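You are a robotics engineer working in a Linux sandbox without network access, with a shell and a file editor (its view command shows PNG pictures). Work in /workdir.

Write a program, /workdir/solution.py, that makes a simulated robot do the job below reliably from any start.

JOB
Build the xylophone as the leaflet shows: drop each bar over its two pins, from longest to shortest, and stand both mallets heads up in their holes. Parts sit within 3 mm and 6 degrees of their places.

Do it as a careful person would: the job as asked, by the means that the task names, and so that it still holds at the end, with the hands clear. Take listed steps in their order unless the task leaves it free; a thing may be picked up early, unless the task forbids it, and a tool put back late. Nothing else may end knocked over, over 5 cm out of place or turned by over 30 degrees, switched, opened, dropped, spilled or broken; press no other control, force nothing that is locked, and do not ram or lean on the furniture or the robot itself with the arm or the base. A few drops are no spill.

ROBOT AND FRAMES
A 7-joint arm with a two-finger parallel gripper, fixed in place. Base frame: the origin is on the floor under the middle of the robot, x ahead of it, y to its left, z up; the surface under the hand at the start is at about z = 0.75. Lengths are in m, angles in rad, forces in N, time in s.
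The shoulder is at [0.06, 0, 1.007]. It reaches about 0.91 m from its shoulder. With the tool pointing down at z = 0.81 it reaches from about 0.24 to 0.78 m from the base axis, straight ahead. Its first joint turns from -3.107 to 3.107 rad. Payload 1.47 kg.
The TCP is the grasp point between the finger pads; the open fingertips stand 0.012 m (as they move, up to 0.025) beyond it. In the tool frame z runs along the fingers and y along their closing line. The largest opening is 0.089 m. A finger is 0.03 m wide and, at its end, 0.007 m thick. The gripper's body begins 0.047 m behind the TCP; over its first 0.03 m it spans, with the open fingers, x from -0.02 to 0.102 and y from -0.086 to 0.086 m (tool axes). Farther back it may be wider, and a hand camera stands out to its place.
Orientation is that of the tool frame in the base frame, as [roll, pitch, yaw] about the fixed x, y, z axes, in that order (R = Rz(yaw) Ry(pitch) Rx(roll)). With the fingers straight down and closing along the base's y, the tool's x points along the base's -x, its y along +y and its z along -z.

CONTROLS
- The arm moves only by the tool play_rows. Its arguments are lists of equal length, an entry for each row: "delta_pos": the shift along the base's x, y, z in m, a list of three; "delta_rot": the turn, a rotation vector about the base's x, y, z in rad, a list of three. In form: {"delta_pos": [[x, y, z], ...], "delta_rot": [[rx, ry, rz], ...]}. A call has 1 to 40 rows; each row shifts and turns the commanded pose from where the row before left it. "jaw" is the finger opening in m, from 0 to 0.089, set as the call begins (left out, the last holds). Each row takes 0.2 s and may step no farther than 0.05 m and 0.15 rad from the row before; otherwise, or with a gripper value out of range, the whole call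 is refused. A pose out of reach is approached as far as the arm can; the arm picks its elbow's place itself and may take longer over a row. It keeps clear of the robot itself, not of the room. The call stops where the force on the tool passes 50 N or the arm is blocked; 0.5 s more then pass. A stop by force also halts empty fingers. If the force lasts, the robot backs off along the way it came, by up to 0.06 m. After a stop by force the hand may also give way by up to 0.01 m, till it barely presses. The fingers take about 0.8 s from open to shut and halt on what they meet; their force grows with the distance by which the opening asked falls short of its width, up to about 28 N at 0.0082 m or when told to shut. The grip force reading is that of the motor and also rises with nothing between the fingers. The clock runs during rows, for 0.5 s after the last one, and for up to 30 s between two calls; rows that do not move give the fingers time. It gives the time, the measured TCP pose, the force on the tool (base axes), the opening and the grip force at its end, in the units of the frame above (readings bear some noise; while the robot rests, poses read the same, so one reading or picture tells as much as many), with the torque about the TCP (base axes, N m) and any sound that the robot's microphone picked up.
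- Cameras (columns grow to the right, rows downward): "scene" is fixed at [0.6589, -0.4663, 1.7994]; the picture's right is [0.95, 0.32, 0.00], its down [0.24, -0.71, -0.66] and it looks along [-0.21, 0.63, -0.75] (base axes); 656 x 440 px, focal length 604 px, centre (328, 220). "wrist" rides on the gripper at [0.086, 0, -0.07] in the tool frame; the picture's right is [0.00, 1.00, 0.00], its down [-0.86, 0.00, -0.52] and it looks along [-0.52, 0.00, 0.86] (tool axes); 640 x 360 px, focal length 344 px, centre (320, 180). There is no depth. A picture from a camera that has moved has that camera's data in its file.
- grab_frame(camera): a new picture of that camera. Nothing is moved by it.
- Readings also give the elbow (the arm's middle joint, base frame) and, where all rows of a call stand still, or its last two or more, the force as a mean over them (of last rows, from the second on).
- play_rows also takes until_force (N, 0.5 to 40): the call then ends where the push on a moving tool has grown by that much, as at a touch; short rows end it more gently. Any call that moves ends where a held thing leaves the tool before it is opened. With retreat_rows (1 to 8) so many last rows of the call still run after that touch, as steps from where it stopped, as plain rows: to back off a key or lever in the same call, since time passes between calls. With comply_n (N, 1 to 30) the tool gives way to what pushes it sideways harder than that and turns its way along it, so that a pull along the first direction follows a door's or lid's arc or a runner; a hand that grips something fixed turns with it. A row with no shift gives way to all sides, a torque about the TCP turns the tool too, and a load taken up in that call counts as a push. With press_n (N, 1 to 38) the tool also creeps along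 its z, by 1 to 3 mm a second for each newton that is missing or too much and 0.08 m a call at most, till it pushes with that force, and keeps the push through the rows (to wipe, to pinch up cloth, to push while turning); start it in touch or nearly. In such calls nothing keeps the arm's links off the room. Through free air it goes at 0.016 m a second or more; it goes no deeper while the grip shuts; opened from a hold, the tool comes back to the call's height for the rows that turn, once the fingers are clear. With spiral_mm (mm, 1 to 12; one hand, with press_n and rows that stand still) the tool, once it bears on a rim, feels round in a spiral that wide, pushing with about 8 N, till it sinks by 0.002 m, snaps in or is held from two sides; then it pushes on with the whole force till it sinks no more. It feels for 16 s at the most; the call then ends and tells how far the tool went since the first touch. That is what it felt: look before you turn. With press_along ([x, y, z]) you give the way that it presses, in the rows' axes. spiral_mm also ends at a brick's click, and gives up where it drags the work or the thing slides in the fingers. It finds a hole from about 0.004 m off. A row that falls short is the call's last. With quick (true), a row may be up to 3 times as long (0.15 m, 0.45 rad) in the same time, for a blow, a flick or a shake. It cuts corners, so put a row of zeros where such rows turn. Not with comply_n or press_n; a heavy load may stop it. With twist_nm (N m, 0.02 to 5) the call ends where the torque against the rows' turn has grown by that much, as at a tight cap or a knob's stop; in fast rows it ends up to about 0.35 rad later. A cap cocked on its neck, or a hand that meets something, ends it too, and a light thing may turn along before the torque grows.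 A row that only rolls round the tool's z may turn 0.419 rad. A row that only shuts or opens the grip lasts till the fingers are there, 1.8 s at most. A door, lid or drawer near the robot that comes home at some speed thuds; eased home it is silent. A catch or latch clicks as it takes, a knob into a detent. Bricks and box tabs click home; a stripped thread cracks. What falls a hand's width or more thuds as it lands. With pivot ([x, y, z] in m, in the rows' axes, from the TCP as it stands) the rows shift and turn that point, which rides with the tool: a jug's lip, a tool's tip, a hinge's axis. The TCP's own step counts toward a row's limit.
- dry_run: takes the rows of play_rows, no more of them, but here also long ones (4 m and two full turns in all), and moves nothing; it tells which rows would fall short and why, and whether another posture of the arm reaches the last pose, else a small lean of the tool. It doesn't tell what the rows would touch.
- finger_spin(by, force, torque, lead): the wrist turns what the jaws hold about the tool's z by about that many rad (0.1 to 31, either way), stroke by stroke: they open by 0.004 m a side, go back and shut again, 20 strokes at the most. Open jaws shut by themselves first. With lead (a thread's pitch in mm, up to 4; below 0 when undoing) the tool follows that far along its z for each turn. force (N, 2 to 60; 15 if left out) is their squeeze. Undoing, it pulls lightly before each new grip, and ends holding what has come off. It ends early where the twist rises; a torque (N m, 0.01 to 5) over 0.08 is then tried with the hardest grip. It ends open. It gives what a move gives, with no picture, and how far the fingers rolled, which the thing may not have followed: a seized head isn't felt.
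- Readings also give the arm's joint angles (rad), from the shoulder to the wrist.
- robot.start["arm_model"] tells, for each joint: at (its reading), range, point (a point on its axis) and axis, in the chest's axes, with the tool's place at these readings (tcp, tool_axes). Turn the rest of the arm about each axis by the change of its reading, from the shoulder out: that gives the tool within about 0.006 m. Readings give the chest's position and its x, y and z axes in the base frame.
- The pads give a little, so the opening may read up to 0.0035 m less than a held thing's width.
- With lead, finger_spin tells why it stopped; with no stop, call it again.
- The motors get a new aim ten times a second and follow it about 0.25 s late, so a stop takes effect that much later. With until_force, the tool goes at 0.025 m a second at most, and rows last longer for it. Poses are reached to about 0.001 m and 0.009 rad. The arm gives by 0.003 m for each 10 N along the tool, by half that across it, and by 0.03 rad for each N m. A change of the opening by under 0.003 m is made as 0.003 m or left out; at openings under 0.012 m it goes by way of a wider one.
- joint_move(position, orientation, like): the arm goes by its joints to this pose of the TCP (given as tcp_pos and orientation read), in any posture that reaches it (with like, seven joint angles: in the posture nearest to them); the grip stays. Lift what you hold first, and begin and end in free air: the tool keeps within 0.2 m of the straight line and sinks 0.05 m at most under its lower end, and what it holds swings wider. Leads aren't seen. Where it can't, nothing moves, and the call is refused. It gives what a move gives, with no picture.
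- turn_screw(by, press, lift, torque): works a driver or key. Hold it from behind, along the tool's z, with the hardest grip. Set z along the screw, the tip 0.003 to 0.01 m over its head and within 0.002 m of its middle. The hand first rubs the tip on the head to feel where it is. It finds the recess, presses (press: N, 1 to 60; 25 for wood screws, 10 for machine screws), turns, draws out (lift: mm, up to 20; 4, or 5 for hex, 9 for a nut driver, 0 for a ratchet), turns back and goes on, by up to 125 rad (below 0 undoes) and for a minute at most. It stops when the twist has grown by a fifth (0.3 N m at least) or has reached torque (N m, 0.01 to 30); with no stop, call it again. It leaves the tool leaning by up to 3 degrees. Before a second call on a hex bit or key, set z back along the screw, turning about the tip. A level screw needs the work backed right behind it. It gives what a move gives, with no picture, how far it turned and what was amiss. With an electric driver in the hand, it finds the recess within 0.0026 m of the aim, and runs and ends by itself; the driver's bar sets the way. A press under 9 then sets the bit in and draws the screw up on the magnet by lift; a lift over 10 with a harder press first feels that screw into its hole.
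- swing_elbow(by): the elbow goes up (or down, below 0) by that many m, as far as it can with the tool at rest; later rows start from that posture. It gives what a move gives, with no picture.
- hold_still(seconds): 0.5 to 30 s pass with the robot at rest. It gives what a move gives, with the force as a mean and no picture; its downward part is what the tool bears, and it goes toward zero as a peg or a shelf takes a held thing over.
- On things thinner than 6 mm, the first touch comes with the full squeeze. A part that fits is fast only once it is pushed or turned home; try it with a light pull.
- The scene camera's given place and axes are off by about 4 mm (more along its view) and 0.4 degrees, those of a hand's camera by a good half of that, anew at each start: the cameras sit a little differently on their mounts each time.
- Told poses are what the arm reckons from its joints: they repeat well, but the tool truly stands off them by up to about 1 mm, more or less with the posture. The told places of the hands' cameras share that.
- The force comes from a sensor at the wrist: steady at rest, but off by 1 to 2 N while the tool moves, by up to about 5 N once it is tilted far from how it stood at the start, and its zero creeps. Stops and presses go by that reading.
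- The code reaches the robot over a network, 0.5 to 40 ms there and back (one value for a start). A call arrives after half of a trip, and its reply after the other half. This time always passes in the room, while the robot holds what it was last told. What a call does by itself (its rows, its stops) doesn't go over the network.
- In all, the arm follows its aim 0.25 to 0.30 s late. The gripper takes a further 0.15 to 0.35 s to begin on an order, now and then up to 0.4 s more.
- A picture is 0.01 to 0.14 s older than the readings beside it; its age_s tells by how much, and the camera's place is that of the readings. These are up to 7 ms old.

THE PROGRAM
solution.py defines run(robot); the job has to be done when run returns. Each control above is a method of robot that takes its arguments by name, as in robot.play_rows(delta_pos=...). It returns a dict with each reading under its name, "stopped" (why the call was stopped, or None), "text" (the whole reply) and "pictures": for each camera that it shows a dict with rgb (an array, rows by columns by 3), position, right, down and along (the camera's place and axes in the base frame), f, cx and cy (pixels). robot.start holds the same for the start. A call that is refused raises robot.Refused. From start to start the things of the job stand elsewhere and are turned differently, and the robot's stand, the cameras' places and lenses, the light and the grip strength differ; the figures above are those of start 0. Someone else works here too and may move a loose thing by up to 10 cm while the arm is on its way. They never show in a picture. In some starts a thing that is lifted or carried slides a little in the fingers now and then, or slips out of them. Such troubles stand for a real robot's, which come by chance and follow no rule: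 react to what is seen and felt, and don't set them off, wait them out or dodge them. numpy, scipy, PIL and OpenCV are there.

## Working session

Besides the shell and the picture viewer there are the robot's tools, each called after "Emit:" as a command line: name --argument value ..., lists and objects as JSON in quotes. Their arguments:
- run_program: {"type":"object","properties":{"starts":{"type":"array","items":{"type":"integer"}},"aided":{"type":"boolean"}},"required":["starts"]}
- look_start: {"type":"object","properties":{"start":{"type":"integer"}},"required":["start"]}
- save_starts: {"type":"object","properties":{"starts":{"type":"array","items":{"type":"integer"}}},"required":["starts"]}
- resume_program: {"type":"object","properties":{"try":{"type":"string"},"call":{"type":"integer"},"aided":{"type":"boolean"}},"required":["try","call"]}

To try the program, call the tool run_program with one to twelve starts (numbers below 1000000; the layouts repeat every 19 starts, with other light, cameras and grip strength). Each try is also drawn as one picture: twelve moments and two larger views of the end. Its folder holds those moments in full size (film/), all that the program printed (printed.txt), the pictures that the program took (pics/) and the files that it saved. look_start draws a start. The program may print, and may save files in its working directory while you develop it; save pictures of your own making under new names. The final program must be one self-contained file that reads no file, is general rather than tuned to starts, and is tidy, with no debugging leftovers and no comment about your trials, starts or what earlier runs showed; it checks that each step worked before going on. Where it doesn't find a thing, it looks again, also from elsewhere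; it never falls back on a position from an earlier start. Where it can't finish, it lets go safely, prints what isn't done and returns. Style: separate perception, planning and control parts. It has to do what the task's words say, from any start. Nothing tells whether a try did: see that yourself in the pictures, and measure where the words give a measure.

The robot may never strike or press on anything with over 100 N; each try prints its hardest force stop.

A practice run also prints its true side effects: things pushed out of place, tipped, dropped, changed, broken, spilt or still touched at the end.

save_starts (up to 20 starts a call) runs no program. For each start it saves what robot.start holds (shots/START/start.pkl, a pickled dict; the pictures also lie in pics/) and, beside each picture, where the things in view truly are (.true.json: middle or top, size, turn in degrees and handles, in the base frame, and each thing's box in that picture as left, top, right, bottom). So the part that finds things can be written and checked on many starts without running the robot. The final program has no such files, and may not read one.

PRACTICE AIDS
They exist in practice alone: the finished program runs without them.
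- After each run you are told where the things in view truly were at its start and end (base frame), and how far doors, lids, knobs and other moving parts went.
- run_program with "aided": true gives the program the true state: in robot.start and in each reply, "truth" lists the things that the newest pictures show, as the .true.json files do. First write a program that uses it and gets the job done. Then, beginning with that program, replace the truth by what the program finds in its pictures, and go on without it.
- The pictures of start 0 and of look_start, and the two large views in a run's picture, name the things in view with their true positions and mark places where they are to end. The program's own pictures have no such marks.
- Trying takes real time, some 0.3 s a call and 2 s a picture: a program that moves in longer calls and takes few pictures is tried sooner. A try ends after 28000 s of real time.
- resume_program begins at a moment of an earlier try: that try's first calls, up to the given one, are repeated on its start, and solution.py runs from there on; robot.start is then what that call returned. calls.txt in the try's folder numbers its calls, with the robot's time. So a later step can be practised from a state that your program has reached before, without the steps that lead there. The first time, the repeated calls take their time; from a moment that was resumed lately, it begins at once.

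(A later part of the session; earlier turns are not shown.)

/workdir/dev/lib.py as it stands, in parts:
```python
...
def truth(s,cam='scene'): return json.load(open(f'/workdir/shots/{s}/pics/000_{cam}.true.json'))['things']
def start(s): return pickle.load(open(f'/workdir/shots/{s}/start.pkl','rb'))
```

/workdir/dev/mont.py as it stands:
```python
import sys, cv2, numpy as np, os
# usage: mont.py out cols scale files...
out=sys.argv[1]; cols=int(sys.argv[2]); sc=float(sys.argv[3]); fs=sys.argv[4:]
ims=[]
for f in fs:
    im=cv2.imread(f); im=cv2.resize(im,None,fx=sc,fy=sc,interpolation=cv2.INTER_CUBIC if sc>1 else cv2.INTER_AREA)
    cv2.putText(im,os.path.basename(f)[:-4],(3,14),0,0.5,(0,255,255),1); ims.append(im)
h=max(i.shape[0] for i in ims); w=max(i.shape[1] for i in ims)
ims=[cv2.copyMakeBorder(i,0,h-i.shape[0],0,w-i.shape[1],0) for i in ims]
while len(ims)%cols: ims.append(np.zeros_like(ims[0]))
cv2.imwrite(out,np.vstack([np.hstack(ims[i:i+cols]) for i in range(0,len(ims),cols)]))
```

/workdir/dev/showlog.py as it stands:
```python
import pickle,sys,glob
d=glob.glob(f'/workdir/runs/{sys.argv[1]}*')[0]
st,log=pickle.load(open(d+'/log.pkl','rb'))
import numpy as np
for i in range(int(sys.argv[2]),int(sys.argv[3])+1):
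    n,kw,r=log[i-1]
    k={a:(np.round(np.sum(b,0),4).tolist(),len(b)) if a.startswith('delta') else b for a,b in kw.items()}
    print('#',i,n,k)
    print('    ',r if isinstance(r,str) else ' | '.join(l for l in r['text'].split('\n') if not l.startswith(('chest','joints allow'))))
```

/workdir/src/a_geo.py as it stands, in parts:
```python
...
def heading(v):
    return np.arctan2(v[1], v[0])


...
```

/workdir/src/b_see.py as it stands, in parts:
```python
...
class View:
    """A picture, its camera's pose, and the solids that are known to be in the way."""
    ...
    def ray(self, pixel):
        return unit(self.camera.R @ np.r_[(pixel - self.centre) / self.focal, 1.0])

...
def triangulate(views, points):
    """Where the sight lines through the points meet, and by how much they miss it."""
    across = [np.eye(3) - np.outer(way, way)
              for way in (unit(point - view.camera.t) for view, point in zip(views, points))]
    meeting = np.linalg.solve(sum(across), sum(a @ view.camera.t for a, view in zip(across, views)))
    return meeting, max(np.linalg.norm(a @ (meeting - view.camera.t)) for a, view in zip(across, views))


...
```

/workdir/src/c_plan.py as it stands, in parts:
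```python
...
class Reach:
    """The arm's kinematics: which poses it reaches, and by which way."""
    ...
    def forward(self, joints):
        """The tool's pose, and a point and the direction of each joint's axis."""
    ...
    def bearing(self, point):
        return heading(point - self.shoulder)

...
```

```bash
cd /workdir; head -c 5000 runs/008_start1/printed.txt | cut -c1-190; echo ......; head -c 7000 runs/008_start4/printed.txt | cut -c1-190
```

```text
finding the frame: done
   #16/p9 measure red bar [[0.1702, 0.6049, 0.774], [0.1519, 0.6109, 0.774], [0.1269, 0.5294, 0.774]]
   #18/p10 measure red bar [[0.1702, 0.6055, 0.774], [0.1635, 0.6061, 0.774], [0.1734, 0.5926, 0.774]]
   #18/p10 grasp red bar [0.1702 0.6056 0.7761 yaw -134.9 pitch 0.8 roll 0.8] [45.0698, -0.7531, -0.7671] 0.0400 [0.1645, 0.6002, 0.7902]
   #20/p11 pre mm[-0.8, 1.4, 0.4] deg[-0.0, 0.1, -0.1] all=1.00 end=1.00 hole=1.00 side=1.00
   #23/p11 gripped 0.0282 mm[-0.0, -0.3, -0.0] deg[0.2, 0.0, -0.2]
   #26/p12 held mm[-0.3, 0.1, 1.0] deg[-0.0, 0.4, -0.3] all=1.00 hole=1.00 side=1.00
   #26/p12 track mm[-0.5, -0.2, -0.6] deg[-0.0, -0.1, -0.2] all=0.67 felt=0.79 pin=0.84 plate=0.37
   #27/p12 lowered 0.0014 [-0.0002, 0.0002, 0.0014] [0.5, -0.8, 0.5]
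   #31/p13 track mm[0.0, -0.4, -0.2] deg[0.0, 0.0, 0.1] all=0.68 felt=0.68 pin=0.80 plate=0.54
red bar: done
   #36/p16 measure orange bar [[0.3124, 0.3835, 0.774], [0.3683, 0.3704, 0.774], [0.3559, 0.3983, 0.774]]
   #38/p17 measure orange bar [[0.3989, 0.4101, 0.774], [0.4054, 0.3993, 0.774], [0.4204, 0.3738, 0.774]]
   #40/p18 measure orange bar [[0.4427, 0.3285, 0.774], [0.4397, 0.338, 0.774], [0.4163, 0.3771, 0.774]]
   #42/p19 measure orange bar [[0.6072, 0.1694, 0.774], [0.5996, 0.1837, 0.774], [0.3927, 0.4097, 0.774]]
   #46/p21 measure orange bar [[0.357, 0.3893, 0.774], [0.3508, 0.3976, 0.774], [0.3625, 0.3798, 0.774]]
   #48/p22 measure orange bar [[0.4463, 0.3232, 0.774], [0.3563, 0.4755, 0.774], [0.4313, 0.3474, 0.774]]
   #50/p23 measure orange bar [[0.36, 0.4668, 0.774], [0.4503, 0.3162, 0.774], [0.4292, 0.3515, 0.774]]
   #52/p24 measure orange bar [[0.2474, 0.524, 0.774], [0.3505, 0.4649, 0.774], [0.3922, 0.3039, 0.774]]
   #56/p26 measure orange bar [[0.6048, 0.1709, 0.774], [0.6006, 0.1838, 0.774], [0.6188, 0.1654, 0.774]]
   #58/p27 measure orange bar [[0.6057, 0.1711, 0.774], [0.5808, 0.0791, 0.774]]
   #58/p27 grasp orange bar [0.6055 0.1710 0.7745 yaw -135.0 pitch 0.7 roll -0.4] [45.0084, -0.7146, 0.3783] 0.0400 [0.6001, 0.1654, 0.7886]
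   #60/p28 pre mm[-0.1, -0.3, 0.8] deg[0.0, -0.1, -0.1] all=1.00 end=1.00 hole=1.00 side=1.00
   #63/p28 gripped 0.0282 mm[-0.0, -0.6, -0.0] deg[0.2, 0.0, -0.1]
   #66/p29 held mm[-0.6, 0.3, 1.7] deg[0.0, 0.6, -0.2] all=1.00 hole=1.00 side=1.00
   #66/p29 track mm[-0.4, 0.5, 0.3] deg[-0.0, 0.0, -0.1] all=0.74 felt=0.79 pin=0.88 plate=0.61
   #67/p29 lowered 0.0046 [0.0001, 0.0003, 0.0046] [0.3, -0.4, 0.7]
   #70/p30 held mm[-0.3, -0.0, 0.3] deg[0.0, 0.0, 0.0] all=1.00 hole=1.00 side=1.00
   #70/p30 track mm[0.1, 0.6, 0.2] deg[-0.0, 0.0, -0.1] all=0.73 felt=0.82 pin=0.76 plate=0.62
   #71/p30 lowered 0.0045 [0.0003, 0.0002, 0.0045] [0.4, -0.1, 0.5]
   #74/p31 held mm[0.4, 0.5, 0.2] deg[0.0, -0.0, -0.1] all=1.00 hole=1.00 side=1.00
   #74/p31 track mm[0.2, -0.3, 0.1] deg[0.0, 0.0, 0.0] all=0.72 felt=0.70 pin=0.85 plate=0.66
   #75/p31 lowered 0.0046 [0.0002, 0.0003, 0.0046] [0.4, -0.6, 0.5]
   #78/p32 held mm[-0.1, -0.5, -0.3] deg[0.0, 0.0, 0.1] all=1.00 hole=1.00 side=1.00
   #78/p32 track mm[-0.2, 0.1, -0.0] deg[-0.0, -0.0, -0.0] all=0.69 felt=0.67 pin=0.74 plate=0.67
   #79/p32 lowered -0.0002 [0.0004, -0.0004, -0.0002] [-0.8, -2.8, 6.7]
   #83/p33 track mm[-0.7, 0.2, -0.4] deg[-0.0, -0.1, -0.1] all=0.21 felt=0.10 pin=0.08 plate=0.48
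orange bar: it doesn't lie on its seat
   #109/p47 measure orange bar [[0.7033, 0.4757, 0.774], [0.7322, 0.4349, 0.774], [0.7501, 0.4828, 0.774]]
   #111/p48 measure orange bar [[0.7401, 0.4772, 0.774], [0.8545, 0.3416, 0.774], [0.8411, 0.3583, 0.774]]
   #113/p49 measure orange bar [[0.7345, 0.5908, 0.774], [0.7344, 0.5944, 0.774], [0.7984, 0.5593, 0.774]]
   #115/p50 measure orange bar [[0.7809, 0.6225, 0.774], [0.7777, 0.6288, 0.774], [0.8852, 0.5695, 0.774]]
   #116/p50 ROBOT heard: thud, thud [0.792, -0.546, 0.442, 2.353, 0.305, 0.944, -0.243]
orange bar: the arm fell short (out of reach)
   #120/p52 measure orange bar [[0.0549, 0.5343, 0.774]]
   #122/p53 measure orange bar [[0.055, 0.5347, 0.774], [0.0693, 0.5305, 0.774]]
   #124/p54 measure orange bar [[0.0546, 0.5341, 0.774]]
   #126/p55 measure orange bar [[0.0554, 0.5343, 0.774], [0.0812, 0.463, 0.774], [0.0668, 0.4674, 0.774]]
   #130/p57 measure orange bar [[0.4876, 0.4879, 0.774], [0.4697, 0.4982, 0.774], [0.4737, 0.5034, 0.774]]
   #132/p58 measure orange bar [[0.4832, 0.4924, 0.774], [0.4853, 0.5683, 0.774], [0.4685, 0.4935, 0.774]]
   #132/p58 grasp orange bar [0.4852 0.4891 0.7871 yaw -124.5 pitch -19.3 roll -3.0] [55.4701, 19.2935, 3.1491] 0.0400 [0.479, 0.4787, 0.7976]
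   #134/p59 pre mm[-1.0, -1.0, 0.9] deg[0.0, -0.5, -0.0] all=0.78 end=1.00 hole=0.85 side=0.72
   #137/p59 gripped 0.0282 mm[-0.0, -0.6, -0.0] deg[0.1, 0.0, -0.0]
   #140/p60 held mm[-1.3, 0.4, 3.1] deg[-0.0, 1.5, -0.1] all=1.00 hole=1.00 side=1.00
   #140/p60 track mm[-0.3, 0.0, -0.3] deg[0.0, -0.1, -0.0] all=0.05 felt=0.00 pin=0.00 plate=0.12
orange bar: its pins are out of reach
   #154/p66 measure orange bar [[0.4684, 
......
finding the frame: done
   #16/p9 measure red bar [[0.4453, 0.3031, 0.774]]
   #18/p10 measure red bar [[0.4454, 0.3032, 0.774], [0.4483, 0.2938, 0.774]]
   #18/p10 grasp red bar [0.4454 0.3032 0.7749 yaw 176.3 pitch 0.2 roll -0.5] [-3.7116, -0.2116, 0.4755] 0.0400 [0.4375, 0.3036, 0.7889]
   #20/p11 pre mm[1.1, 0.4, 0.2] deg[0.0, 0.1, 0.0] all=1.00 end=1.00 hole=1.00 side=1.00
   #23/p11 gripped 0.0279 mm[-0.0, 0.1, 0.0] deg[0.2, -0.0, 0.2]
   #26/p12 held mm[0.0, 0.2, 0.2] deg[0.0, 0.4, -0.1] all=0.97 hole=0.95 side=1.00
   #26/p12 track mm[-0.0, -0.0, 0.2] deg[0.0, -0.1, -0.0] all=0.66 felt=0.61 pin=0.75 plate=0.67
   #27/p12 lowered 0.0007 [0.0003, -0.0001, 0.0007] [-0.8, 0.0, 1.1]
   #31/p13 track mm[-0.3, -0.4, 0.9] deg[0.0, 0.0, 0.1] all=0.73 felt=0.65 pin=0.81 plate=0.78
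red bar: done
   #36/p16 measure orange bar [[0.4487, -0.3062, 0.774], [0.3799, -0.3048, 0.774], [0.4429, -0.3191, 0.774]]
   #38/p17 measure orange bar [[0.4489, -0.3065, 0.774], [0.4532, -0.3209, 0.774], [0.4415, -0.3213, 0.774]]
   #38/p17 grasp orange bar [0.4487 -0.3064 0.7743 yaw 179.8 pitch 0.1 roll 0.0] [-0.1793, -0.1269, -0.0377] 0.0400 [0.4408, -0.3063, 0.7883]
   #40/p18 pre mm[0.9, -0.1, 0.4] deg[-0.0, 0.0, -0.0] all=1.00 end=1.00 hole=1.00 side=1.00
   #43/p18 gripped 0.0279 mm[0.0, 0.6, 0.0] deg[0.2, 0.0, -0.2]
   #46/p19 held mm[-0.4, 0.2, 0.6] deg[0.0, 0.2, -0.1] all=0.99 hole=0.97 side=1.00
   #46/p19 track mm[0.4, 0.5, -0.8] deg[-0.0, 0.0, -0.1] all=0.85 felt=0.76 pin=0.77 plate=1.00
   #47/p19 lowered 0.0039 [0.0005, -0.0005, 0.0039] [-0.9, 0.0, 0.7]
   #51/p20 track mm[-0.3, -0.1, 1.1] deg[0.0, -0.0, 0.1] all=0.75 felt=0.70 pin=0.81 plate=0.79
orange bar: done
   #53/p21 measure yellow bar []
   #58/p24 measure yellow bar [[0.4507, 0.4089, 0.774], [0.4401, 0.4364, 0.774], [0.3628, 0.4027, 0.774]]
   #60/p25 measure yellow bar [[0.4518, 0.4093, 0.774], [0.4462, 0.3971, 0.774], [0.4565, 0.3962, 0.774]]
   #60/p25 grasp yellow bar [0.4511 0.4093 0.7746 yaw 176.3 pitch 0.6 roll 1.6] [-3.7369, -0.5739, -1.6144] 0.0400 [0.4433, 0.4102, 0.7887]
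   #62/p26 pre mm[1.1, 0.6, 0.2] deg[-0.0, 0.3, 0.0] all=1.00 end=1.00 hole=1.00 side=1.00
   #65/p26 gripped 0.0279 mm[-0.0, -0.2, 0.0] deg[-0.2, -0.0, -0.1]
   #68/p27 held mm[-0.6, 0.4, 0.6] deg[-0.0, 0.5, -0.1] all=1.00 hole=1.00 side=1.00
   #68/p27 track mm[0.3, 0.4, -1.2] deg[-0.1, 0.0, 0.1] all=0.81 felt=0.79 pin=0.72 plate=0.92
   #69/p27 lowered 0.0049 [-0.0, -0.0001, 0.0049] [-0.4, -0.1, -0.3]
   #72/p28 held mm[0.1, 0.2, 0.1] deg[-0.0, -0.0, -0.1] all=1.00 hole=1.00 side=1.00
   #72/p28 track mm[-0.7, -0.2, -0.0] deg[0.0, 0.0, -0.1] all=0.85 felt=0.84 pin=0.74 plate=0.96
   #73/p28 lowered 0.0055 [0.0006, 0.0007, 0.0055] [-0.9, 0.0, 0.8]
   #76/p29 held mm[-0.3, -0.3, 0.3] deg[-0.0, -0.1, 0.0] all=1.00 hole=1.00 side=1.00
   #76/p29 track mm[0.3, 0.0, 0.1] deg[0.0, 0.0, -0.0] all=0.86 felt=0.85 pin=0.82 plate=0.92
   #77/p29 lowered 0.0004 [-0.0007, -0.0003, 0.0004] [-0.6, -0.4, 0.3]
   #81/p30 track mm[0.9, 0.3, 1.4] deg[0.1, 0.0, -0.1] all=0.07 felt=0.04 pin=0.17 plate=0.03
yellow bar: it doesn't lie on its seat
yellow bar: the arm fell short (out of reach)
   #101/p41 measure yellow bar [[0.6892, -0.1469, 0.774], [0.6853, -0.145, 0.774], [0.6791, -0.1424, 0.774]]
   #103/p42 measure yellow bar [[0.5387, -0.1868, 0.774], [0.5345, -0.185, 0.774], [0.5308, -0.1835, 0.774]]
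   #105/p43 measure yellow bar [[0.4207, -0.1123, 0.774], [0.4172, -0.11, 0.774], [0.4116, -0.1106, 0.774]]
   #107/p44 measure yellow bar [[0.2648, -0.1394, 0.774], [0.2613, -0.1376, 0.774], [0.2676, -0.1424, 0.774]]
   #117/p49 measure yellow bar [[0.5719, -0.1445, 0.774], [0.5764, -0.1469, 0.774], [0.5798, -0.149, 0.774]]
   #119/p50 measure yellow bar [[0.4207, -0.1789, 0.774], [0.4173, -0.177, 0.774], [0.4134, -0.1752, 0.774]]
   #121/p51 measure yellow bar [[0.3078, -0.0929, 0.774], [0.3051, -0.0911, 0.774], [0.3154, -0.1017, 0.774]]
   #123/p52 measure yellow bar [[0.3707, 0.003, 0.774], [0.1561, -0.1008, 0.774], [0.3136, -0.1934, 0.774]]
   #131/p56 measure yellow bar [[0.4822, 0.0155, 0.774], [0.4883, 0.0115, 0.774], [0.4858, 0.0141, 0.774]]
   #133/p57 measure yellow bar [[0.3654, 0.0129, 0.774], [0.3695, 0.0121, 0.774], [0.5259, -0.076, 0.774]]
   #135/p58 measure yellow bar [[0.3941, 0.1254, 0.774], [0.3917, 0.1262, 0.774], [0.4054, 0.0198, 0.774]]
   #137/p59 measure yellow bar [[0.2847, 0.0849, 0.774], [0.2891, 0.0842, 0.774], [0.2897, 0.0858, 0.774]]
yellow bar: the arm fell short (out of reach)
   #148/p64 measure yellow bar [[0.3141, 0.3436, 0.774], [0.3197, 0.3378, 0.774]]
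   #150/p65 measure yellow bar [[0.3158, 0.3429, 0.774], [0.3227, 0.3312, 0.774], [0.316, 0.3323, 0.774]]
   #152/p66 measure yellow bar [[0.3142, 0.3436, 0.774]]
   #154/p67 measure yellow bar [[0.3152, 0.343, 0.774], [0.3222, 0.3311, 0.774]]
   #165/p73 measure yellow bar [[0.3266, -0.3316, 0.774], [0.317, -0.3271, 0.774], [0.3339, -0.3425, 0.774]]
   #167/p74 measure yellow bar [[0.3156, -0.3287, 0.774], [0.2566, -0.2893, 0.774], [0.3236, -0.3391, 0.774]]
   #169/p75 measure yellow bar [[0.3258, -0.3321, 0.774], [0.3167, -0.3275, 0.774], [0.3332, -0.3432, 0.774]]
   #171/p76 measure yellow bar [[0.3166, -0.328, 0.774], [0.2616, -0.3575, 0.774], [0.2565, -0.2887, 0.774]]
yellow bar: the arm fell short (out of reach)
yellow bar: the arm fell short (out of reach)
   #178/p79 measure yellow bar [[0.951, -0.1559, 0.774], [0.7474, -0.3729, 0.774], [0.7433, -0.3843, 0.774]]
   #180/p80 measure yellow bar [[0.9032, -0.2075, 0.774], [0.9485, -0.1564, 0.774], [0.8999, -0.217, 0.774]]
   #182/p81 measure yellow bar [[0.9786, -0.1838, 0.774], [0.9889, -0.1765, 0.774], [0.9255, -0.2236, 0.774]]
   #184/p82 measure yellow bar [[1.0268, -0.1209, 0.774], [1.0276, -0.1168, 0.774], [1.0237, -0.1269, 0.774]]
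   #188/p84 measure yellow bar [[0.3138, 0.3437, 0.774]]
   #190/p85 measure yellow bar [[0.3148, 0.3431, 0.774], [0.3219, 0.3313, 0.774], [0.3152, 0.3324, 0.774]]
   #192/p86 measure yellow bar [[0.3136, 0.3434, 0.774]]
   #194/p87 measure yellow bar [[0.315, 0.343, 0.774], [0.3221, 0.3312, 0.774]]
   #214/p98 measure yellow bar [[0.7425, -0.4223, 0.774], [0.749, -0.3817, 0.774], [0.7521, -0.3722, 0.774]]
   #216/p99 measure yellow bar [[0.757, -0.3482, 0.774], [0.7602, -0.338, 0.774], [0.7657, -0.3227, 0.774]]
   #218/p100 measure yellow bar [[0.7614, -0.3308, 0.774], [0.7699, -0.3037, 0.774], [0.7458, -0.3771, 0.774]]
   #220/p101 measure yellow bar [[0.6706, -0.3017, 0.774], [0.772, -0.3017, 0.774], [0.754, -0.3574, 0.774]]
   #224/p103 measure yellow bar [[0.7076, -0.2685, 0.774], [0.6724, -0.3498, 0.774], [0.7627, -0.3395, 0.774]]
   #226/p104 measure yellow bar [[0.6969, -0.2944, 0.774], [0.7078, -0.2694, 0.774], [0.7492, -0.4115, 0.774]]
   #228/p105 measure yellow bar [[0.8031, -0.28, 0.774], [0.7061, -0.2732, 0.774], [0.7019, -0.2816, 0.774]]
   #230/p106 measure yellow bar [[0.682, -0.2666, 0.774], [0.8998, -0.2265, 0.774], [0.6781, -0.2612, 0.774]]
   #236/p109 measure yell
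```

View /workdir/runs/008_start1/film.png

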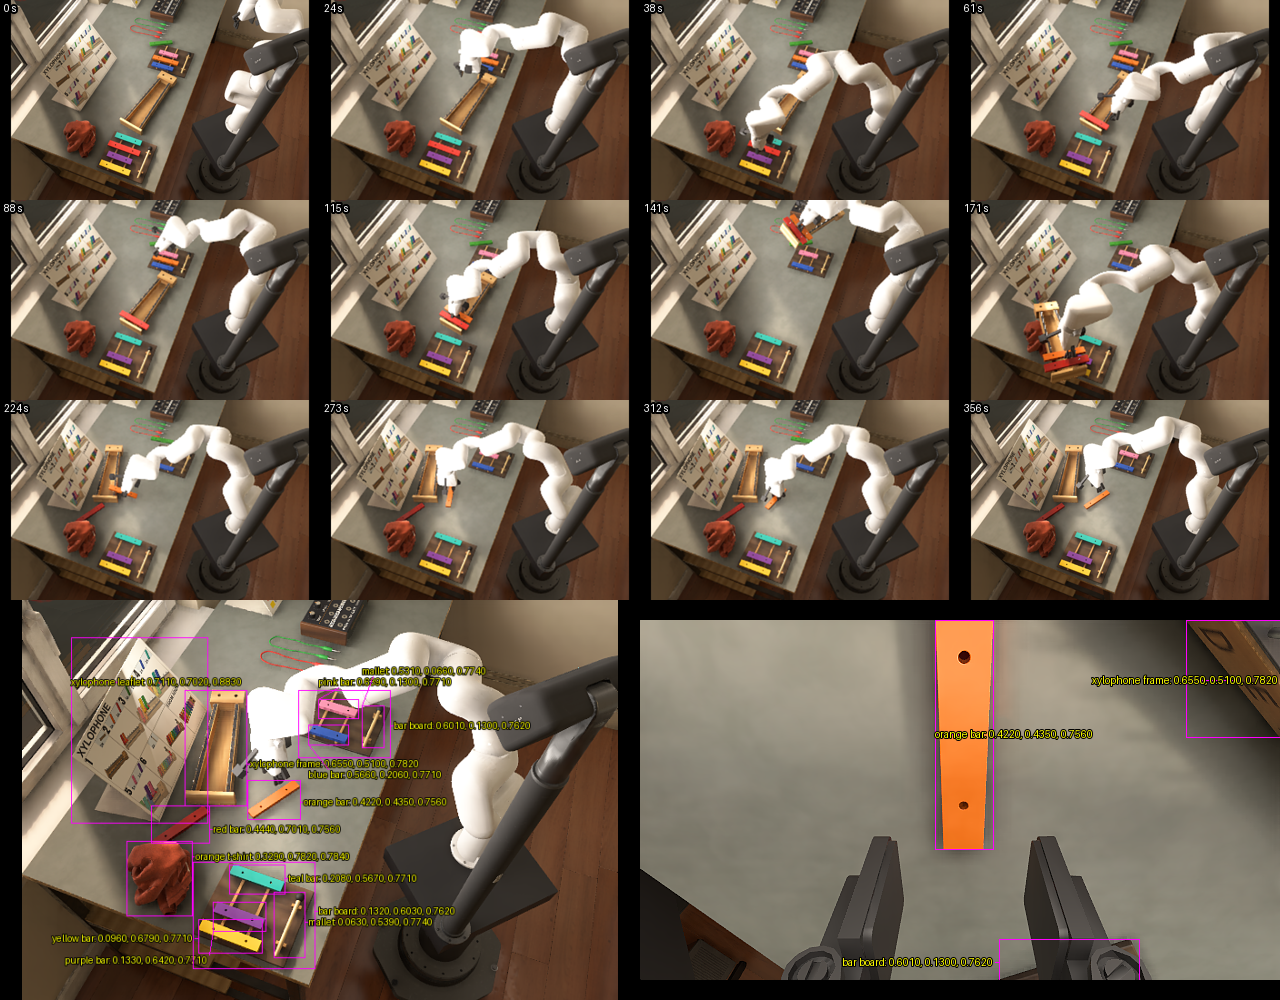

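```bash
cd /workdir; sed -i "s/print('    ',r if/print('    ',(r if/; s/'joints allow'))))$/'joints allow','elbow','torque','orient','joint ang'))))[:330])/" dev/showlog.py; python3 dev/showlog.py 008_start1/ 79 86 2>&1 | tail -20; echo; python3 dev/showlog.py 008_start4 77 84; ls runs/008_start1/pics | head -5
```

```text
Traceback (most recent call last):
  File "/workdir/dev/showlog.py", line 3, in <module>
    st,log=pickle.load(open(d+'/log.pkl','rb'))
                       ~~~~^^^^^^^^^^^^^^^^^^^
FileNotFoundError: [Errno 2] No such file or directory: '/workdir/runs/008_start1/film/log.pkl'

# 77 play_rows {'delta_pos': ([-0.0003, -0.0003, -0.035], 24), 'delta_rot': ([0.0002, -0.0021, -0.0011], 24), 'until_force': 8}
     time_s: 136.8 | tcp_pos: [0.5195, -0.0655, 0.8191] | contact_force: [-0.6, -0.4, 0.3] | grip_width: 0.0279 | grasp_force: 27.6 | stopped in row 24: the force on the tool changed by as much as was asked; the commanded pose now lies on the row's line, as far along as the tool got
# 78 play_rows {'delta_pos': ([0, 0, 0], 1), 'delta_rot': ([0, 0, 0], 1), 'jaw': 0.0329}
     time_s: 138.2 | tcp_pos: [0.5183, -0.0644, 0.819] | contact_force: [-3.3, 1.5, 0.9] | mean force: [-2.31, 0.87, 0.95] | grip_width: 0.0325 | grasp_force: 0.2
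# 79 play_rows {'delta_pos': ([0.0, 0.0, 0.02], 2), 'delta_rot': ([0.0, 0.0, 0.0], 2)}
     time_s: 139.1 | tcp_pos: [0.5197, -0.0655, 0.8367] | contact_force: [-0.8, 0.1, -6.5] | grip_width: 0.0329 | grasp_force: 0.0
# 80 play_rows {'delta_pos': ([0.0, 0.0, 0.07], 2), 'delta_rot': ([0.0, 0.0, 0.0], 2)}
     time_s: 140.1 | tcp_pos: [0.5191, -0.065, 0.9066] | contact_force: [-1.0, -0.3, -8.5] | grip_width: 0.0329 | grasp_force: 0.0
# 81 grab_frame {'camera': 'wrist'}
     taken
# 82 play_rows {'delta_pos': ([-0.0026, 0.0007, 0.1469], 15), 'delta_rot': ([0.1283, -0.3135, -1.0352], 15), 'jaw': 0.089}
     time_s: 143.7 | tcp_pos: [0.5175, -0.0647, 1.0537] | contact_force: [-0.3, -0.4, -7.8] | grip_width: 0.0877 | grasp_force: 0.1
# 83 grab_frame {'camera': 'wrist'}
     taken
# 84 play_rows {'delta_pos': ([-0.0674, 0.4724, 0.0002], 18), 'delta_rot': ([0.0001, -0.0004, 0.9494], 18), 'jaw': 0.089}
     time_s: 150.1 | tcp_pos: [0.4494, 0.4086, 1.0533] | contact_force: [-0.8, -0.5, -7.9] | grip_width: 0.0877 | grasp_force: 0.2
000_scene.json
000_scene.png
000_wrist.json
000_wrist.png
001_scene.json
```

```bash
cd /workdir
ls runs/008_start4/pics | sed -n 1,30p | tr '\n' ' '; head -20 runs/008_start4/calls.txt; grep -v measure runs/008_start10/printed.txt | cut -c1-170 | head -30; grep -n "purple" runs/008_start2/printed.txt | cut -c1-150 | head -5; grep -v measure runs/008_start2/printed.txt | sed -n '20,62p' | cut -c1-170
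```

```text
000_scene.json 000_scene.png 000_wrist.json 000_wrist.png 001_scene.json 001_scene.png 004_wrist.json 004_wrist.png 006_wrist.json 006_wrist.png 009_wrist.json 009_wrist.png 011_wrist.json 011_wrist.png 014_wrist.json 014_wrist.png 015_scene.json 015_scene.png 018_wrist.json 018_wrist.png 020_wrist.json 020_wrist.png 023_wrist.json 023_wrist.png 025_wrist.json 025_wrist.png 033_wrist.json 033_wrist.png 039_wrist.json 039_wrist.png 1 0.0 s grab_frame
2 9.4 s play_rows
3 9.4 s grab_frame
4 12.0 s play_rows
5 12.0 s grab_frame
6 15.8 s play_rows
7 15.8 s grab_frame
8 17.1 s play_rows
9 17.2 s grab_frame
10 22.7 s play_rows
11 22.8 s grab_frame
12 22.9 s grab_frame
13 28.3 s play_rows
14 28.3 s grab_frame
15 32.1 s play_rows
16 32.1 s grab_frame
17 33.5 s play_rows
18 33.5 s grab_frame
19 37.1 s play_rows
20 37.2 s grab_frame
finding the frame: done
   #18/p10 grasp red bar [0.1164 0.6366 0.7784 yaw -135.2 pitch 0.5 roll 0.4] [44.7924, -0.4619, -0.4033] 0.0400 [0.1108, 0.6311, 0.7925]
   #20/p11 pre mm[-1.6, -0.3, 0.4] deg[-0.0, 0.0, -0.0] all=1.00 end=1.00 hole=1.00 side=1.00
   #23/p11 gripped 0.0280 mm[0.0, -0.3, 0.0] deg[-0.0, 0.0, 0.2]
   #26/p12 held mm[0.1, -0.8, 1.2] deg[-0.1, 0.4, 0.2] all=0.97 hole=0.95 side=1.00
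   #26/p12 track mm[-0.2, 0.5, 0.3] deg[-0.2, 0.3, -0.2] all=0.73 felt=0.82 pin=0.81 plate=0.54
   #27/p12 lowered 0.0016 [0.0001, 0.0001, 0.0016] [-0.1, -0.4, 0.7]
   #31/p13 track mm[-0.1, 0.5, -1.2] deg[0.0, -0.1, 0.1] all=0.69 felt=0.65 pin=0.89 plate=0.52
red bar: it doesn't lie on its seat
   #42/p19 grasp red bar [0.2075 0.3991 0.8102 yaw -82.7 pitch 0.0 roll 0.8] [97.2925, -0.0354, -0.7548] 0.0330 [0.2083, 0.3911, 0.8242]
   #44/p20 pre mm[-1.0, -0.2, -0.2] deg[-0.0, 0.1, -0.1] all=0.98 end=1.00 hole=0.95 side=1.00
   #47/p20 gripped 0.0280 mm[-0.0, 0.5, -0.0] deg[-0.1, 0.0, 0.1]
   #50/p21 held mm[0.4, -1.0, -0.0] deg[-0.0, -0.1, 0.1] all=0.97 hole=0.97 side=0.97
   #50/p21 track mm[-0.1, -0.4, 0.4] deg[0.0, 0.0, -0.1] all=0.59 felt=0.53 pin=0.81 plate=0.50
   #51/p21 lowered 0.0025 [0.0003, -0.0004, 0.0025] [0.5, -0.1, 0.7]
   #55/p22 track mm[0.1, 0.6, -0.5] deg[-0.0, -0.0, 0.1] all=0.67 felt=0.67 pin=0.83 plate=0.52
red bar: it doesn't lie on its seat
   #64/p27 grasp red bar [0.2076 0.3988 0.8097 yaw -82.5 pitch 0.1 roll -0.2] [97.4726, -0.1201, 0.2034] 0.0330 [0.2101, 0.38, 0.8237]
   #66/p28 pre mm[-0.7, 0.3, 0.0] deg[0.0, 0.1, -0.1] all=0.97 end=1.00 hole=0.93 side=0.99
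   #69/p28 gripped 0.0280 mm[0.0, -0.0, 0.0] deg[-0.1, 0.0, 0.0]
   #72/p29 held mm[0.2, -0.7, 0.2] deg[-0.0, -0.1, 0.1] all=0.95 hole=0.90 side=1.00
   #72/p29 track mm[-0.0, -0.3, 0.2] deg[0.0, 0.0, -0.0] all=0.67 felt=0.72 pin=0.97 plate=0.37
   #73/p29 lowered 0.0029 [0.0003, 0.0003, 0.0029] [0.3, 0.0, 0.4]
   #77/p30 track mm[-0.3, 0.2, -0.5] deg[0.0, -0.0, 0.1] all=0.69 felt=0.72 pin=0.80 plate=0.51
red bar: it doesn't lie on its seat
   #99/p42 grasp red bar [0.2074 0.3996 0.8099 yaw -82.4 pitch 0.1 roll 0.0] [97.6248, -0.098, -0.0274] 0.0330 [0.2068, 0.4045, 0.8239]
   #101/p43 pre mm[-0.6, -0.3, -0.0] deg[-0.0, -0.0, -0.1] all=0.95 end=1.00 hole=0.85 side=1.00
   #104/p43 gripped 0.0280 mm[-0.0, 0.1, 0.0] deg[0.3, -0.0, 0.0]
   #107/p44 held mm[-0.1, -0.8, -0.4] deg[-0.0, 0.4, -0.2] all=0.98 hole=1.00 side=0.97
   #107/p44 track mm[0.2, -0.3, 1.0] deg[0.0, 0.1, -0.1] all=0.59 felt=0.51 pin=0.88 plate=0.49
155:purple bar: the arm fell short (out of reach)
157:purple bar: the arm fell short (out of reach)
159:purple bar: the arm fell short (out of reach)
161:purple bar: the arm fell short (out of reach)
163:purple bar: the arm fell short (out of reach)
   #62/p25 track mm[-0.0, -0.0, -0.1] deg[-0.0, -0.0, 0.0] all=0.90 felt=0.84 pin=0.94 plate=0.94
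   #63/p25 lowered 0.0043 [-0.0002, 0.0003, 0.0043] [0.0, -0.5, 0.1]
   #66/p26 held mm[-0.2, 0.4, -0.0] deg[-0.0, 0.0, -0.1] all=0.99 hole=0.97 side=1.00
   #66/p26 track mm[0.3, 0.1, -0.0] deg[0.0, -0.0, 0.0] all=0.89 felt=0.84 pin=0.91 plate=0.92
   #67/p26 lowered 0.0043 [0.0006, -0.0003, 0.0043] [0.1, -0.5, 0.4]
   #70/p27 held mm[0.3, -0.3, 0.1] deg[-0.0, -0.1, 0.1] all=0.99 hole=0.97 side=1.00
   #70/p27 track mm[-0.1, -0.2, 0.0] deg[-0.0, 0.0, -0.0] all=0.87 felt=0.84 pin=0.85 plate=0.92
   #71/p27 lowered 0.0041 [-0.0, 0.0002, 0.0041] [0.0, -0.3, 0.4]
   #74/p28 held mm[-0.0, -0.1, -0.0] deg[0.0, -0.1, -0.0] all=0.97 hole=0.95 side=1.00
   #74/p28 track mm[0.0, 0.0, 0.0] deg[-0.0, 0.0, -0.0] all=0.93 felt=0.91 pin=0.94 plate=0.94
   #75/p28 lowered 0.0043 [-0.0001, 0.0009, 0.0043] [-0.3, -0.5, 0.9]
orange bar: it doesn't go over its pins
   #112/p45 grasp orange bar [0.5873 0.2586 0.7601 yaw -150.5 pitch -0.2 roll 0.6] [29.4808, 0.1693, -0.6157] 0.0400 [0.5803, 0.2548, 0.774]
   #114/p46 pre mm[1.2, -0.1, 0.2] deg[-0.0, 0.1, -0.0] all=1.00 end=1.00 hole=1.00 side=1.00
   #116/p46 touched [0.0004, -0.0002, 0.0005]
   #118/p46 gripped 0.0281 mm[0.0, 0.2, 0.0] deg[0.0, 0.0, -0.3]
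   #121/p47 held mm[0.0, -0.2, 0.3] deg[-0.0, -0.1, -0.1] all=0.97 hole=0.95 side=1.00
   #121/p47 track mm[0.0, 0.1, -0.1] deg[0.0, -0.0, 0.0] all=0.91 felt=0.88 pin=0.85 plate=0.97
   #122/p47 lowered 0.0037 [-0.0004, 0.0005, 0.0037] [-0.1, -0.5, 0.4]
   #126/p48 track mm[-0.3, 0.0, 0.7] deg[-0.0, 0.0, -0.1] all=0.83 felt=0.82 pin=0.69 plate=1.00
orange bar: done
   #141/p56 grasp yellow bar [0.0962 0.6084 0.7748 yaw -135.2 pitch 0.1 roll 0.5] [44.8127, -0.0543, -0.527] 0.0400 [0.0905, 0.6028, 0.7888]
   #143/p57 pre mm[1.0, -0.3, 0.3] deg[-0.0, 0.1, 0.0] all=1.00 end=1.00 hole=1.00 side=1.00
   #146/p57 gripped 0.0281 mm[0.0, -0.7, 0.0] deg[-0.0, 0.0, 0.2]
   #149/p58 held mm[-0.1, -0.2, 0.7] deg[-0.0, 0.0, -0.0] all=1.00 hole=1.00 side=1.00
   #149/p58 track mm[0.2, 0.2, -0.6] deg[0.0, -0.0, 0.1] all=0.89 felt=0.85 pin=0.84 plate=0.98
   #150/p58 lowered 0.0054 [-0.0, 0.0002, 0.0054] [0.0, -0.2, 0.4]
   #153/p59 held mm[0.1, 0.1, 0.1] deg[-0.0, 0.0, -0.1] all=0.99 hole=0.97 side=1.00
   #153/p59 track mm[0.1, -0.1, 0.2] deg[-0.0, 0.0, -0.0] all=0.88 felt=0.87 pin=0.92 plate=0.86
   #154/p59 lowered 0.0052 [0.0006, 0.0007, 0.0052] [0.0, 0.1, 1.0]
   #157/p60 held mm[0.2, 0.3, -0.0] deg[-0.0, -0.0, 0.0] all=1.00 hole=1.00 side=1.00
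   #157/p60 track mm[-0.0, -0.2, 0.0] deg[0.0, 0.0, 0.0] all=0.89 felt=0.85 pin=0.89 plate=0.94
   #158/p60 lowered 0.0052 [-0.0005, -0.0003, 0.0052] [-0.2, -0.3, 0.7]
   #161/p61 held mm[-0.4, -0.5, -0.5] deg[0.0, -0.0, 0.1] all=1.00 hole=1.00 side=1.00
   #161/p61 track mm[-0.2, 0.3, -0.2] deg[0.0, -0.0, -0.0] all=0.87 felt=0.84 pin=0.92 plate=0.87
   #162/p61 lowered 0.0051 [0.0003, 0.0002, 0.0051] [-0.4, -0.8, 1.3]
   #165/p62 held mm[0.1, 0.1, 0.3] deg[-0.0, 0.1, -0.1] all=1.00 hole=1.00 side=1.00
   #165/p62 track mm[0.1, -0.1, 0.1] deg[-0.0, 0.0, 0.0] all=0.88 felt=0.83 pin=0.89 plate=0.96
   #166/p62 lowered 0.0051 [0.0004, 0.0007, 0.0051] [0.1, 0.6, 0.7]
   #169/p63 held mm[-0.1, -0.2, -0.2] deg[0.0, -0.1, 0.0] all=1.00 hole=1.00 side=1.00
   #169/p63 track mm[-0.2, -0.0, -0.1] deg[-0.0, 0.0, -0.0] all=0.85 felt=0.83 pin=0.87 plate=0.87
   #170/p63 lowered -0.0000 [-0.0002, -0.0008, -0.0] [-0.3, -1.7, 6.1]
yellow bar: the arm fell short (out of reach)
```

View /workdir/runs/008_start3/film.png

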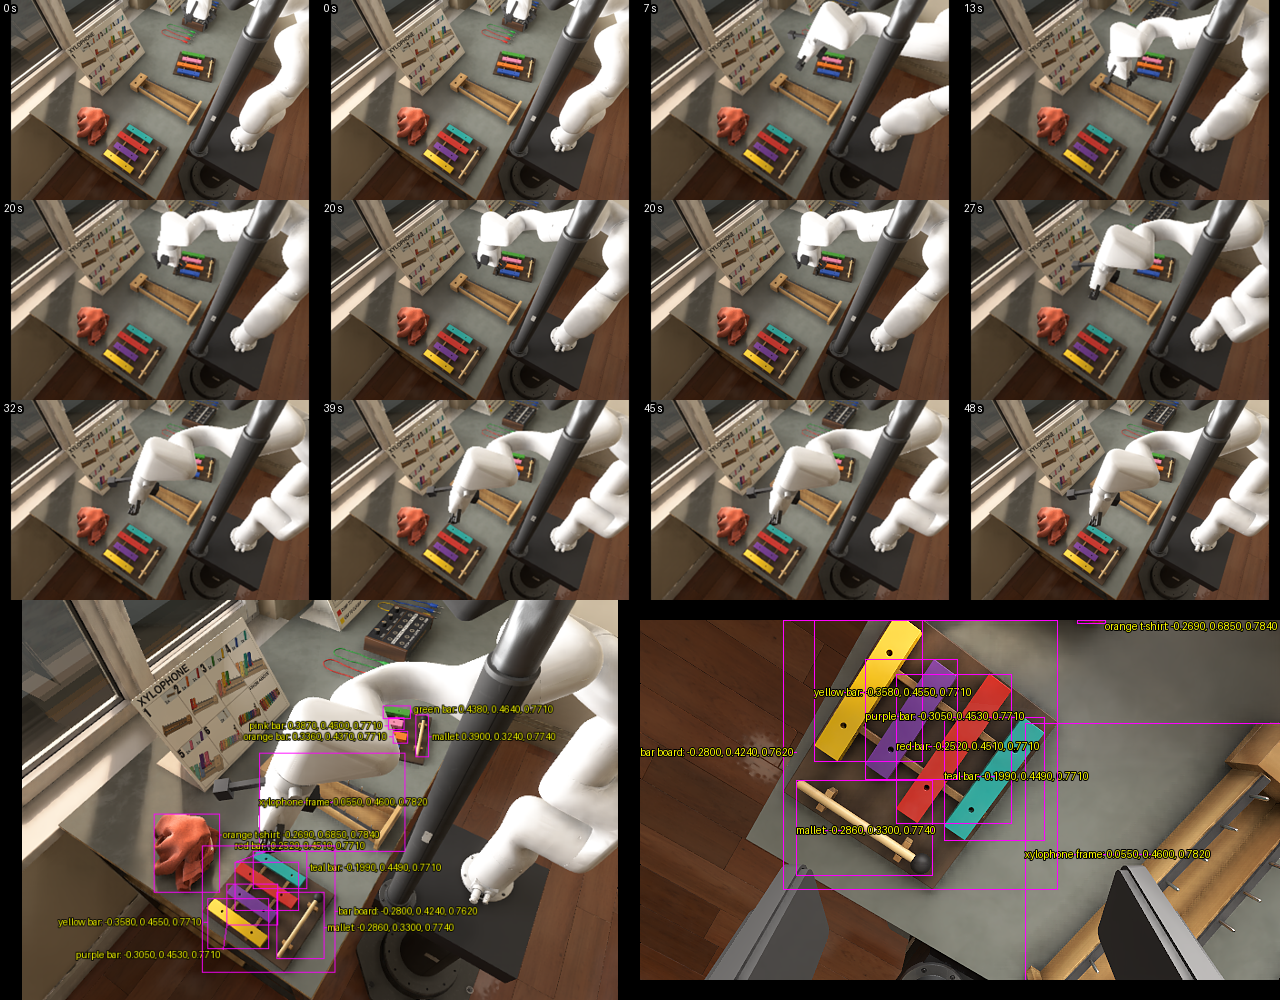

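```bash
cd /workdir; cat > /tmp/a.py <<'E'
exec(open('/workdir/dev/lib.py').read())
for s in range(19):
    T={}
    for cam in('scene','wrist'):
        for t in truth(s,cam):
            if 'bar' in t['name'] and 'board' not in t['name'] or 'mallet' in t['name'] or 'frame' in t['name']:
                T[(t['name'],tuple(np.round(t['middle'],2)))]=t['middle']
    b=sorted((round(heading(np.array(p)-(0.06,0,0)),2),round(np.hypot(p[0]-.06,p[1]),2),k[0][:6]) for k,p in T.items())
    st=start(s)
    print(s,len(b),b[0],b[-3:],np.round(st['pictures']['scene']['position'],2),np.round(st['chest position'],3))
print(start(3)['text'][-1500:])
E
python3 /tmp/a.py; python3 dev/mont.py /tmp/m.png 3 0.65 shots/{0,1,3,4,7,9}/pics/000_scene.png
```

```text
Traceback (most recent call last):
  File "/tmp/a.py", line 7, in <module>
    T[(t['name'],tuple(np.round(t['middle'],2)))]=t['middle']
                                                  ~^^^^^^^^^^
KeyError: 'middle'
```

View /tmp/m.png

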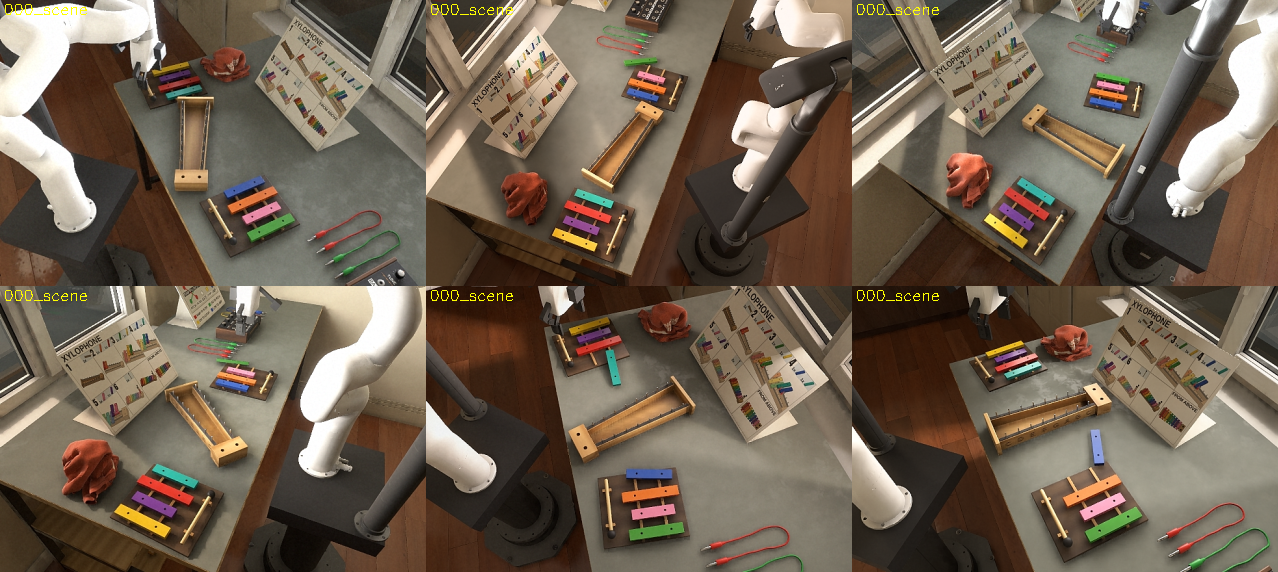

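```bash
cd /workdir; cat > /tmp/a.py <<'E'
exec(open('/workdir/dev/lib.py').read())
print(truth(3)[0])
for s in range(19):
    T={}
    for cam in('scene','wrist'):
        for t in truth(s,cam):
            if 'bar' in t['name'] and 'board' not in t['name'] or 'mallet' in t['name'] or 'frame' in t['name']:
                p=t.get('centre') or t.get('center') or t.get('pos') or t.get('position')
                T[(t['name'],tuple(np.round(p,2)))]=p
    b=sorted((round(heading(np.array(p)-(0.06,0,0)),2),round(np.hypot(p[0]-.06,p[1]),2),k[0][:6]) for k,p in T.items())
    st=start(s)
    print(s,len(b),b[0],b[-3:])
V=[View(start(s)['pictures']['scene']) for s in (1,3,4,7)]
px=[(472,362),(412,328),(572,365),(75,191)]
print(triangulate(V,[v.camera.t+v.ray(np.array(p,float)) for v,p in zip(V,px)]))
print(start(3)['arm_model'])
E
python3 /tmp/a.py
```

```text
{'name': 'xylophone frame', 'centre': [0.055, 0.46, 0.782], 'size': [0.394, 0.136, 0.065], 'yaw': 88.0, 'tilt': 0, 'foot_top_z': [0.75, 0.815], 'box': [261, 160, 421, 276]}
0 11 (0.22, 0.6, 'green ') [(1.49, 0.69, 'purple'), (1.54, 0.73, 'yellow'), (1.61, 0.59, 'mallet')]
1 11 (0.14, 0.48, 'mallet') [(1.46, 0.65, 'purple'), (1.52, 0.68, 'yellow'), (1.57, 0.54, 'mallet')]
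2 11 (0.03, 0.48, 'mallet') [(1.44, 0.58, 'purple'), (1.51, 0.61, 'yellow'), (1.56, 0.47, 'mallet')]
3 11 (0.78, 0.46, 'mallet') [(2.25, 0.58, 'purple'), (2.31, 0.62, 'yellow'), (2.38, 0.48, 'mallet')]
4 11 (-0.89, 0.42, 'mallet') [(0.74, 0.53, 'purple'), (0.81, 0.57, 'yellow'), (0.91, 0.43, 'mallet')]
5 11 (0.27, 0.65, 'green ') [(1.45, 0.72, 'purple'), (1.51, 0.76, 'yellow'), (1.54, 0.62, 'mallet')]
6 11 (0.12, 0.55, 'mallet') [(1.35, 0.66, 'purple'), (1.41, 0.69, 'yellow'), (1.43, 0.54, 'mallet')]
7 11 (0.2, 0.58, 'green ') [(1.52, 0.63, 'purple'), (1.59, 0.66, 'yellow'), (1.62, 0.52, 'mallet')]
8 11 (0.17, 0.79, 'green ') [(1.29, 0.72, 'purple'), (1.35, 0.75, 'yellow'), (1.36, 0.6, 'mallet')]
9 11 (0.22, 0.6, 'green ') [(1.5, 0.68, 'purple'), (1.56, 0.72, 'yellow'), (1.6, 0.57, 'mallet')]
10 11 (0.24, 0.47, 'mallet') [(1.54, 0.67, 'purple'), (1.61, 0.72, 'yellow'), (1.66, 0.57, 'mallet')]
11 11 (0.28, 0.61, 'green ') [(1.53, 0.74, 'purple'), (1.58, 0.78, 'yellow'), (1.62, 0.63, 'mallet')]
12 11 (0.13, 0.58, 'green ') [(1.58, 0.63, 'purple'), (1.64, 0.67, 'yellow'), (1.71, 0.53, 'mallet')]
13 11 (0.26, 0.62, 'green ') [(1.54, 0.72, 'purple'), (1.59, 0.76, 'yellow'), (1.66, 0.63, 'mallet')]
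14 11 (0.14, 0.48, 'mallet') [(1.45, 0.65, 'purple'), (1.51, 0.68, 'yellow'), (1.54, 0.54, 'mallet')]
15 11 (0.04, 0.57, 'mallet') [(1.32, 0.59, 'purple'), (1.4, 0.62, 'yellow'), (1.41, 0.47, 'mallet')]
16 11 (0.01, 0.49, 'mallet') [(1.42, 0.58, 'purple'), (1.49, 0.62, 'yellow'), (1.56, 0.48, 'mallet')]
17 11 (0.19, 0.58, 'mallet') [(1.31, 0.7, 'purple'), (1.37, 0.73, 'yellow'), (1.38, 0.58, 'mallet')]
18 11 (0.12, 0.46, 'mallet') [(1.51, 0.61, 'purple'), (1.57, 0.64, 'yellow'), (1.63, 0.5, 'mallet')]
(array([-0.1025,  0.1704,  0.7346]), 0.006788351015733306)
{'at': [1.03987, 0.0836, 0.02234, 1.59349, -0.00175, 1.46451, -2.07869], 'range': [[-3.05433, 3.05433], [-2.02458, 2.05949], [-3.05433, 3.05433], [-0.05236, 3.15905], [-3.05433, 3.05433], [-1.65806, 3.10669], [-3.05433, 3.05433]], 'point': [[0.06, 0.0, 0.0], [0.06, 0.0, 0.0], [0.0724, 0.0211, 0.292], [0.0979, 0.0668, 0.2876], [0.2677, 0.3714, 0.3283], [0.2677, 0.3714, 0.3283], [0.3047, 0.4378, 0.2313]], 'axis': [[0.0, 0.0, 1.0], [-0.8624, 0.5063, 0.0], [0.0423, 0.072, 0.9965], [-0.8735, 0.4869, 0.0019], [0.484, 0.8686, -0.106], [-0.8736, 0.4867, 0.0001], [0.0, 0.0001, -1.0]], 'slides': [False, False, False, False, False, False, False], 'tcp': [0.3047, 0.4378, 0.0815], 'tool_axes': [[-1.0, 0.0004, 0.0], [0.0004, 1.0, 0.0001], [0.0, 0.0001, -1.0]]}
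```

```bash
cd /workdir; cat > /tmp/a.py <<'E'
exec(open('/workdir/dev/lib.py').read())
R=Reach(start(3)); M=np.array([-0.1025,0.1704])
def segd(a,b):
    t=np.linspace(0,1,50)[:,None]; return np.linalg.norm((a+t*(b-a))[:,:2]-M,axis=1).min()
for j in ([2.409, -0.021, -0.405, 1.873, -0.14, 1.094, 0.585],[2.684, -0.124, -0.578, 2.18, -0.136, 0.716, 0.148],[3.0, -0.176, -0.826, 2.126, -0.204, 0.798, 0.171],[3.054, -0.211, -0.836, 2.1, -0.239, 0.846, 0.18],[3.06, -0.187, -0.857, 2.032, -0.206, 0.892, 0.152],[-0.574, 0.511, 2.73, 2.347, -0.291, 0.932, 0.232]):
    p,P,A=R.forward(np.array(j))
    print(p.t,round(R.bearing(p.t),2),'elbow',P[3],'wrist',P[5],[round(segd(*x),3) for x in ((P[1],P[3]),(P[3],P[5]),(P[5],P[6]),(P[6],p.t))])
E
python3 /tmp/a.py
```

```text
[-0.1347  0.4831  1.0537] 1.95 elbow [0.0426 0.0436 1.301 ] wrist [-0.1047  0.3617  1.2797] [0.193, 0.078, 0.191, 0.281]
[-0.1927  0.4496  0.9999] 2.08 elbow [0.0661 0.0291 1.3032] wrist [-0.1126  0.3151  1.2055] [0.22, 0.068, 0.145, 0.242]
[-0.2132  0.4374  1.0212] 2.13 elbow [0.0816 0.036  1.3017] wrist [-0.1231  0.3117  1.2282] [0.228, 0.068, 0.143, 0.239]
[-0.2239  0.4276  1.0376] 2.16 elbow [0.0903 0.0366 1.3009] wrist [-0.1287  0.3051  1.2442] [0.234, 0.065, 0.137, 0.234]
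[-0.2217  0.4388  1.0547] 2.14 elbow [0.0839 0.038  1.3013] wrist [-0.1292  0.3141  1.2612] [0.229, 0.067, 0.146, 0.243]
[-0.1441  0.3691  1.0526] 2.08 elbow [ 0.1565 -0.0373  1.2861] wrist [-0.0549  0.2417  1.2589] [0.235, 0.081, 0.086, 0.154]
```

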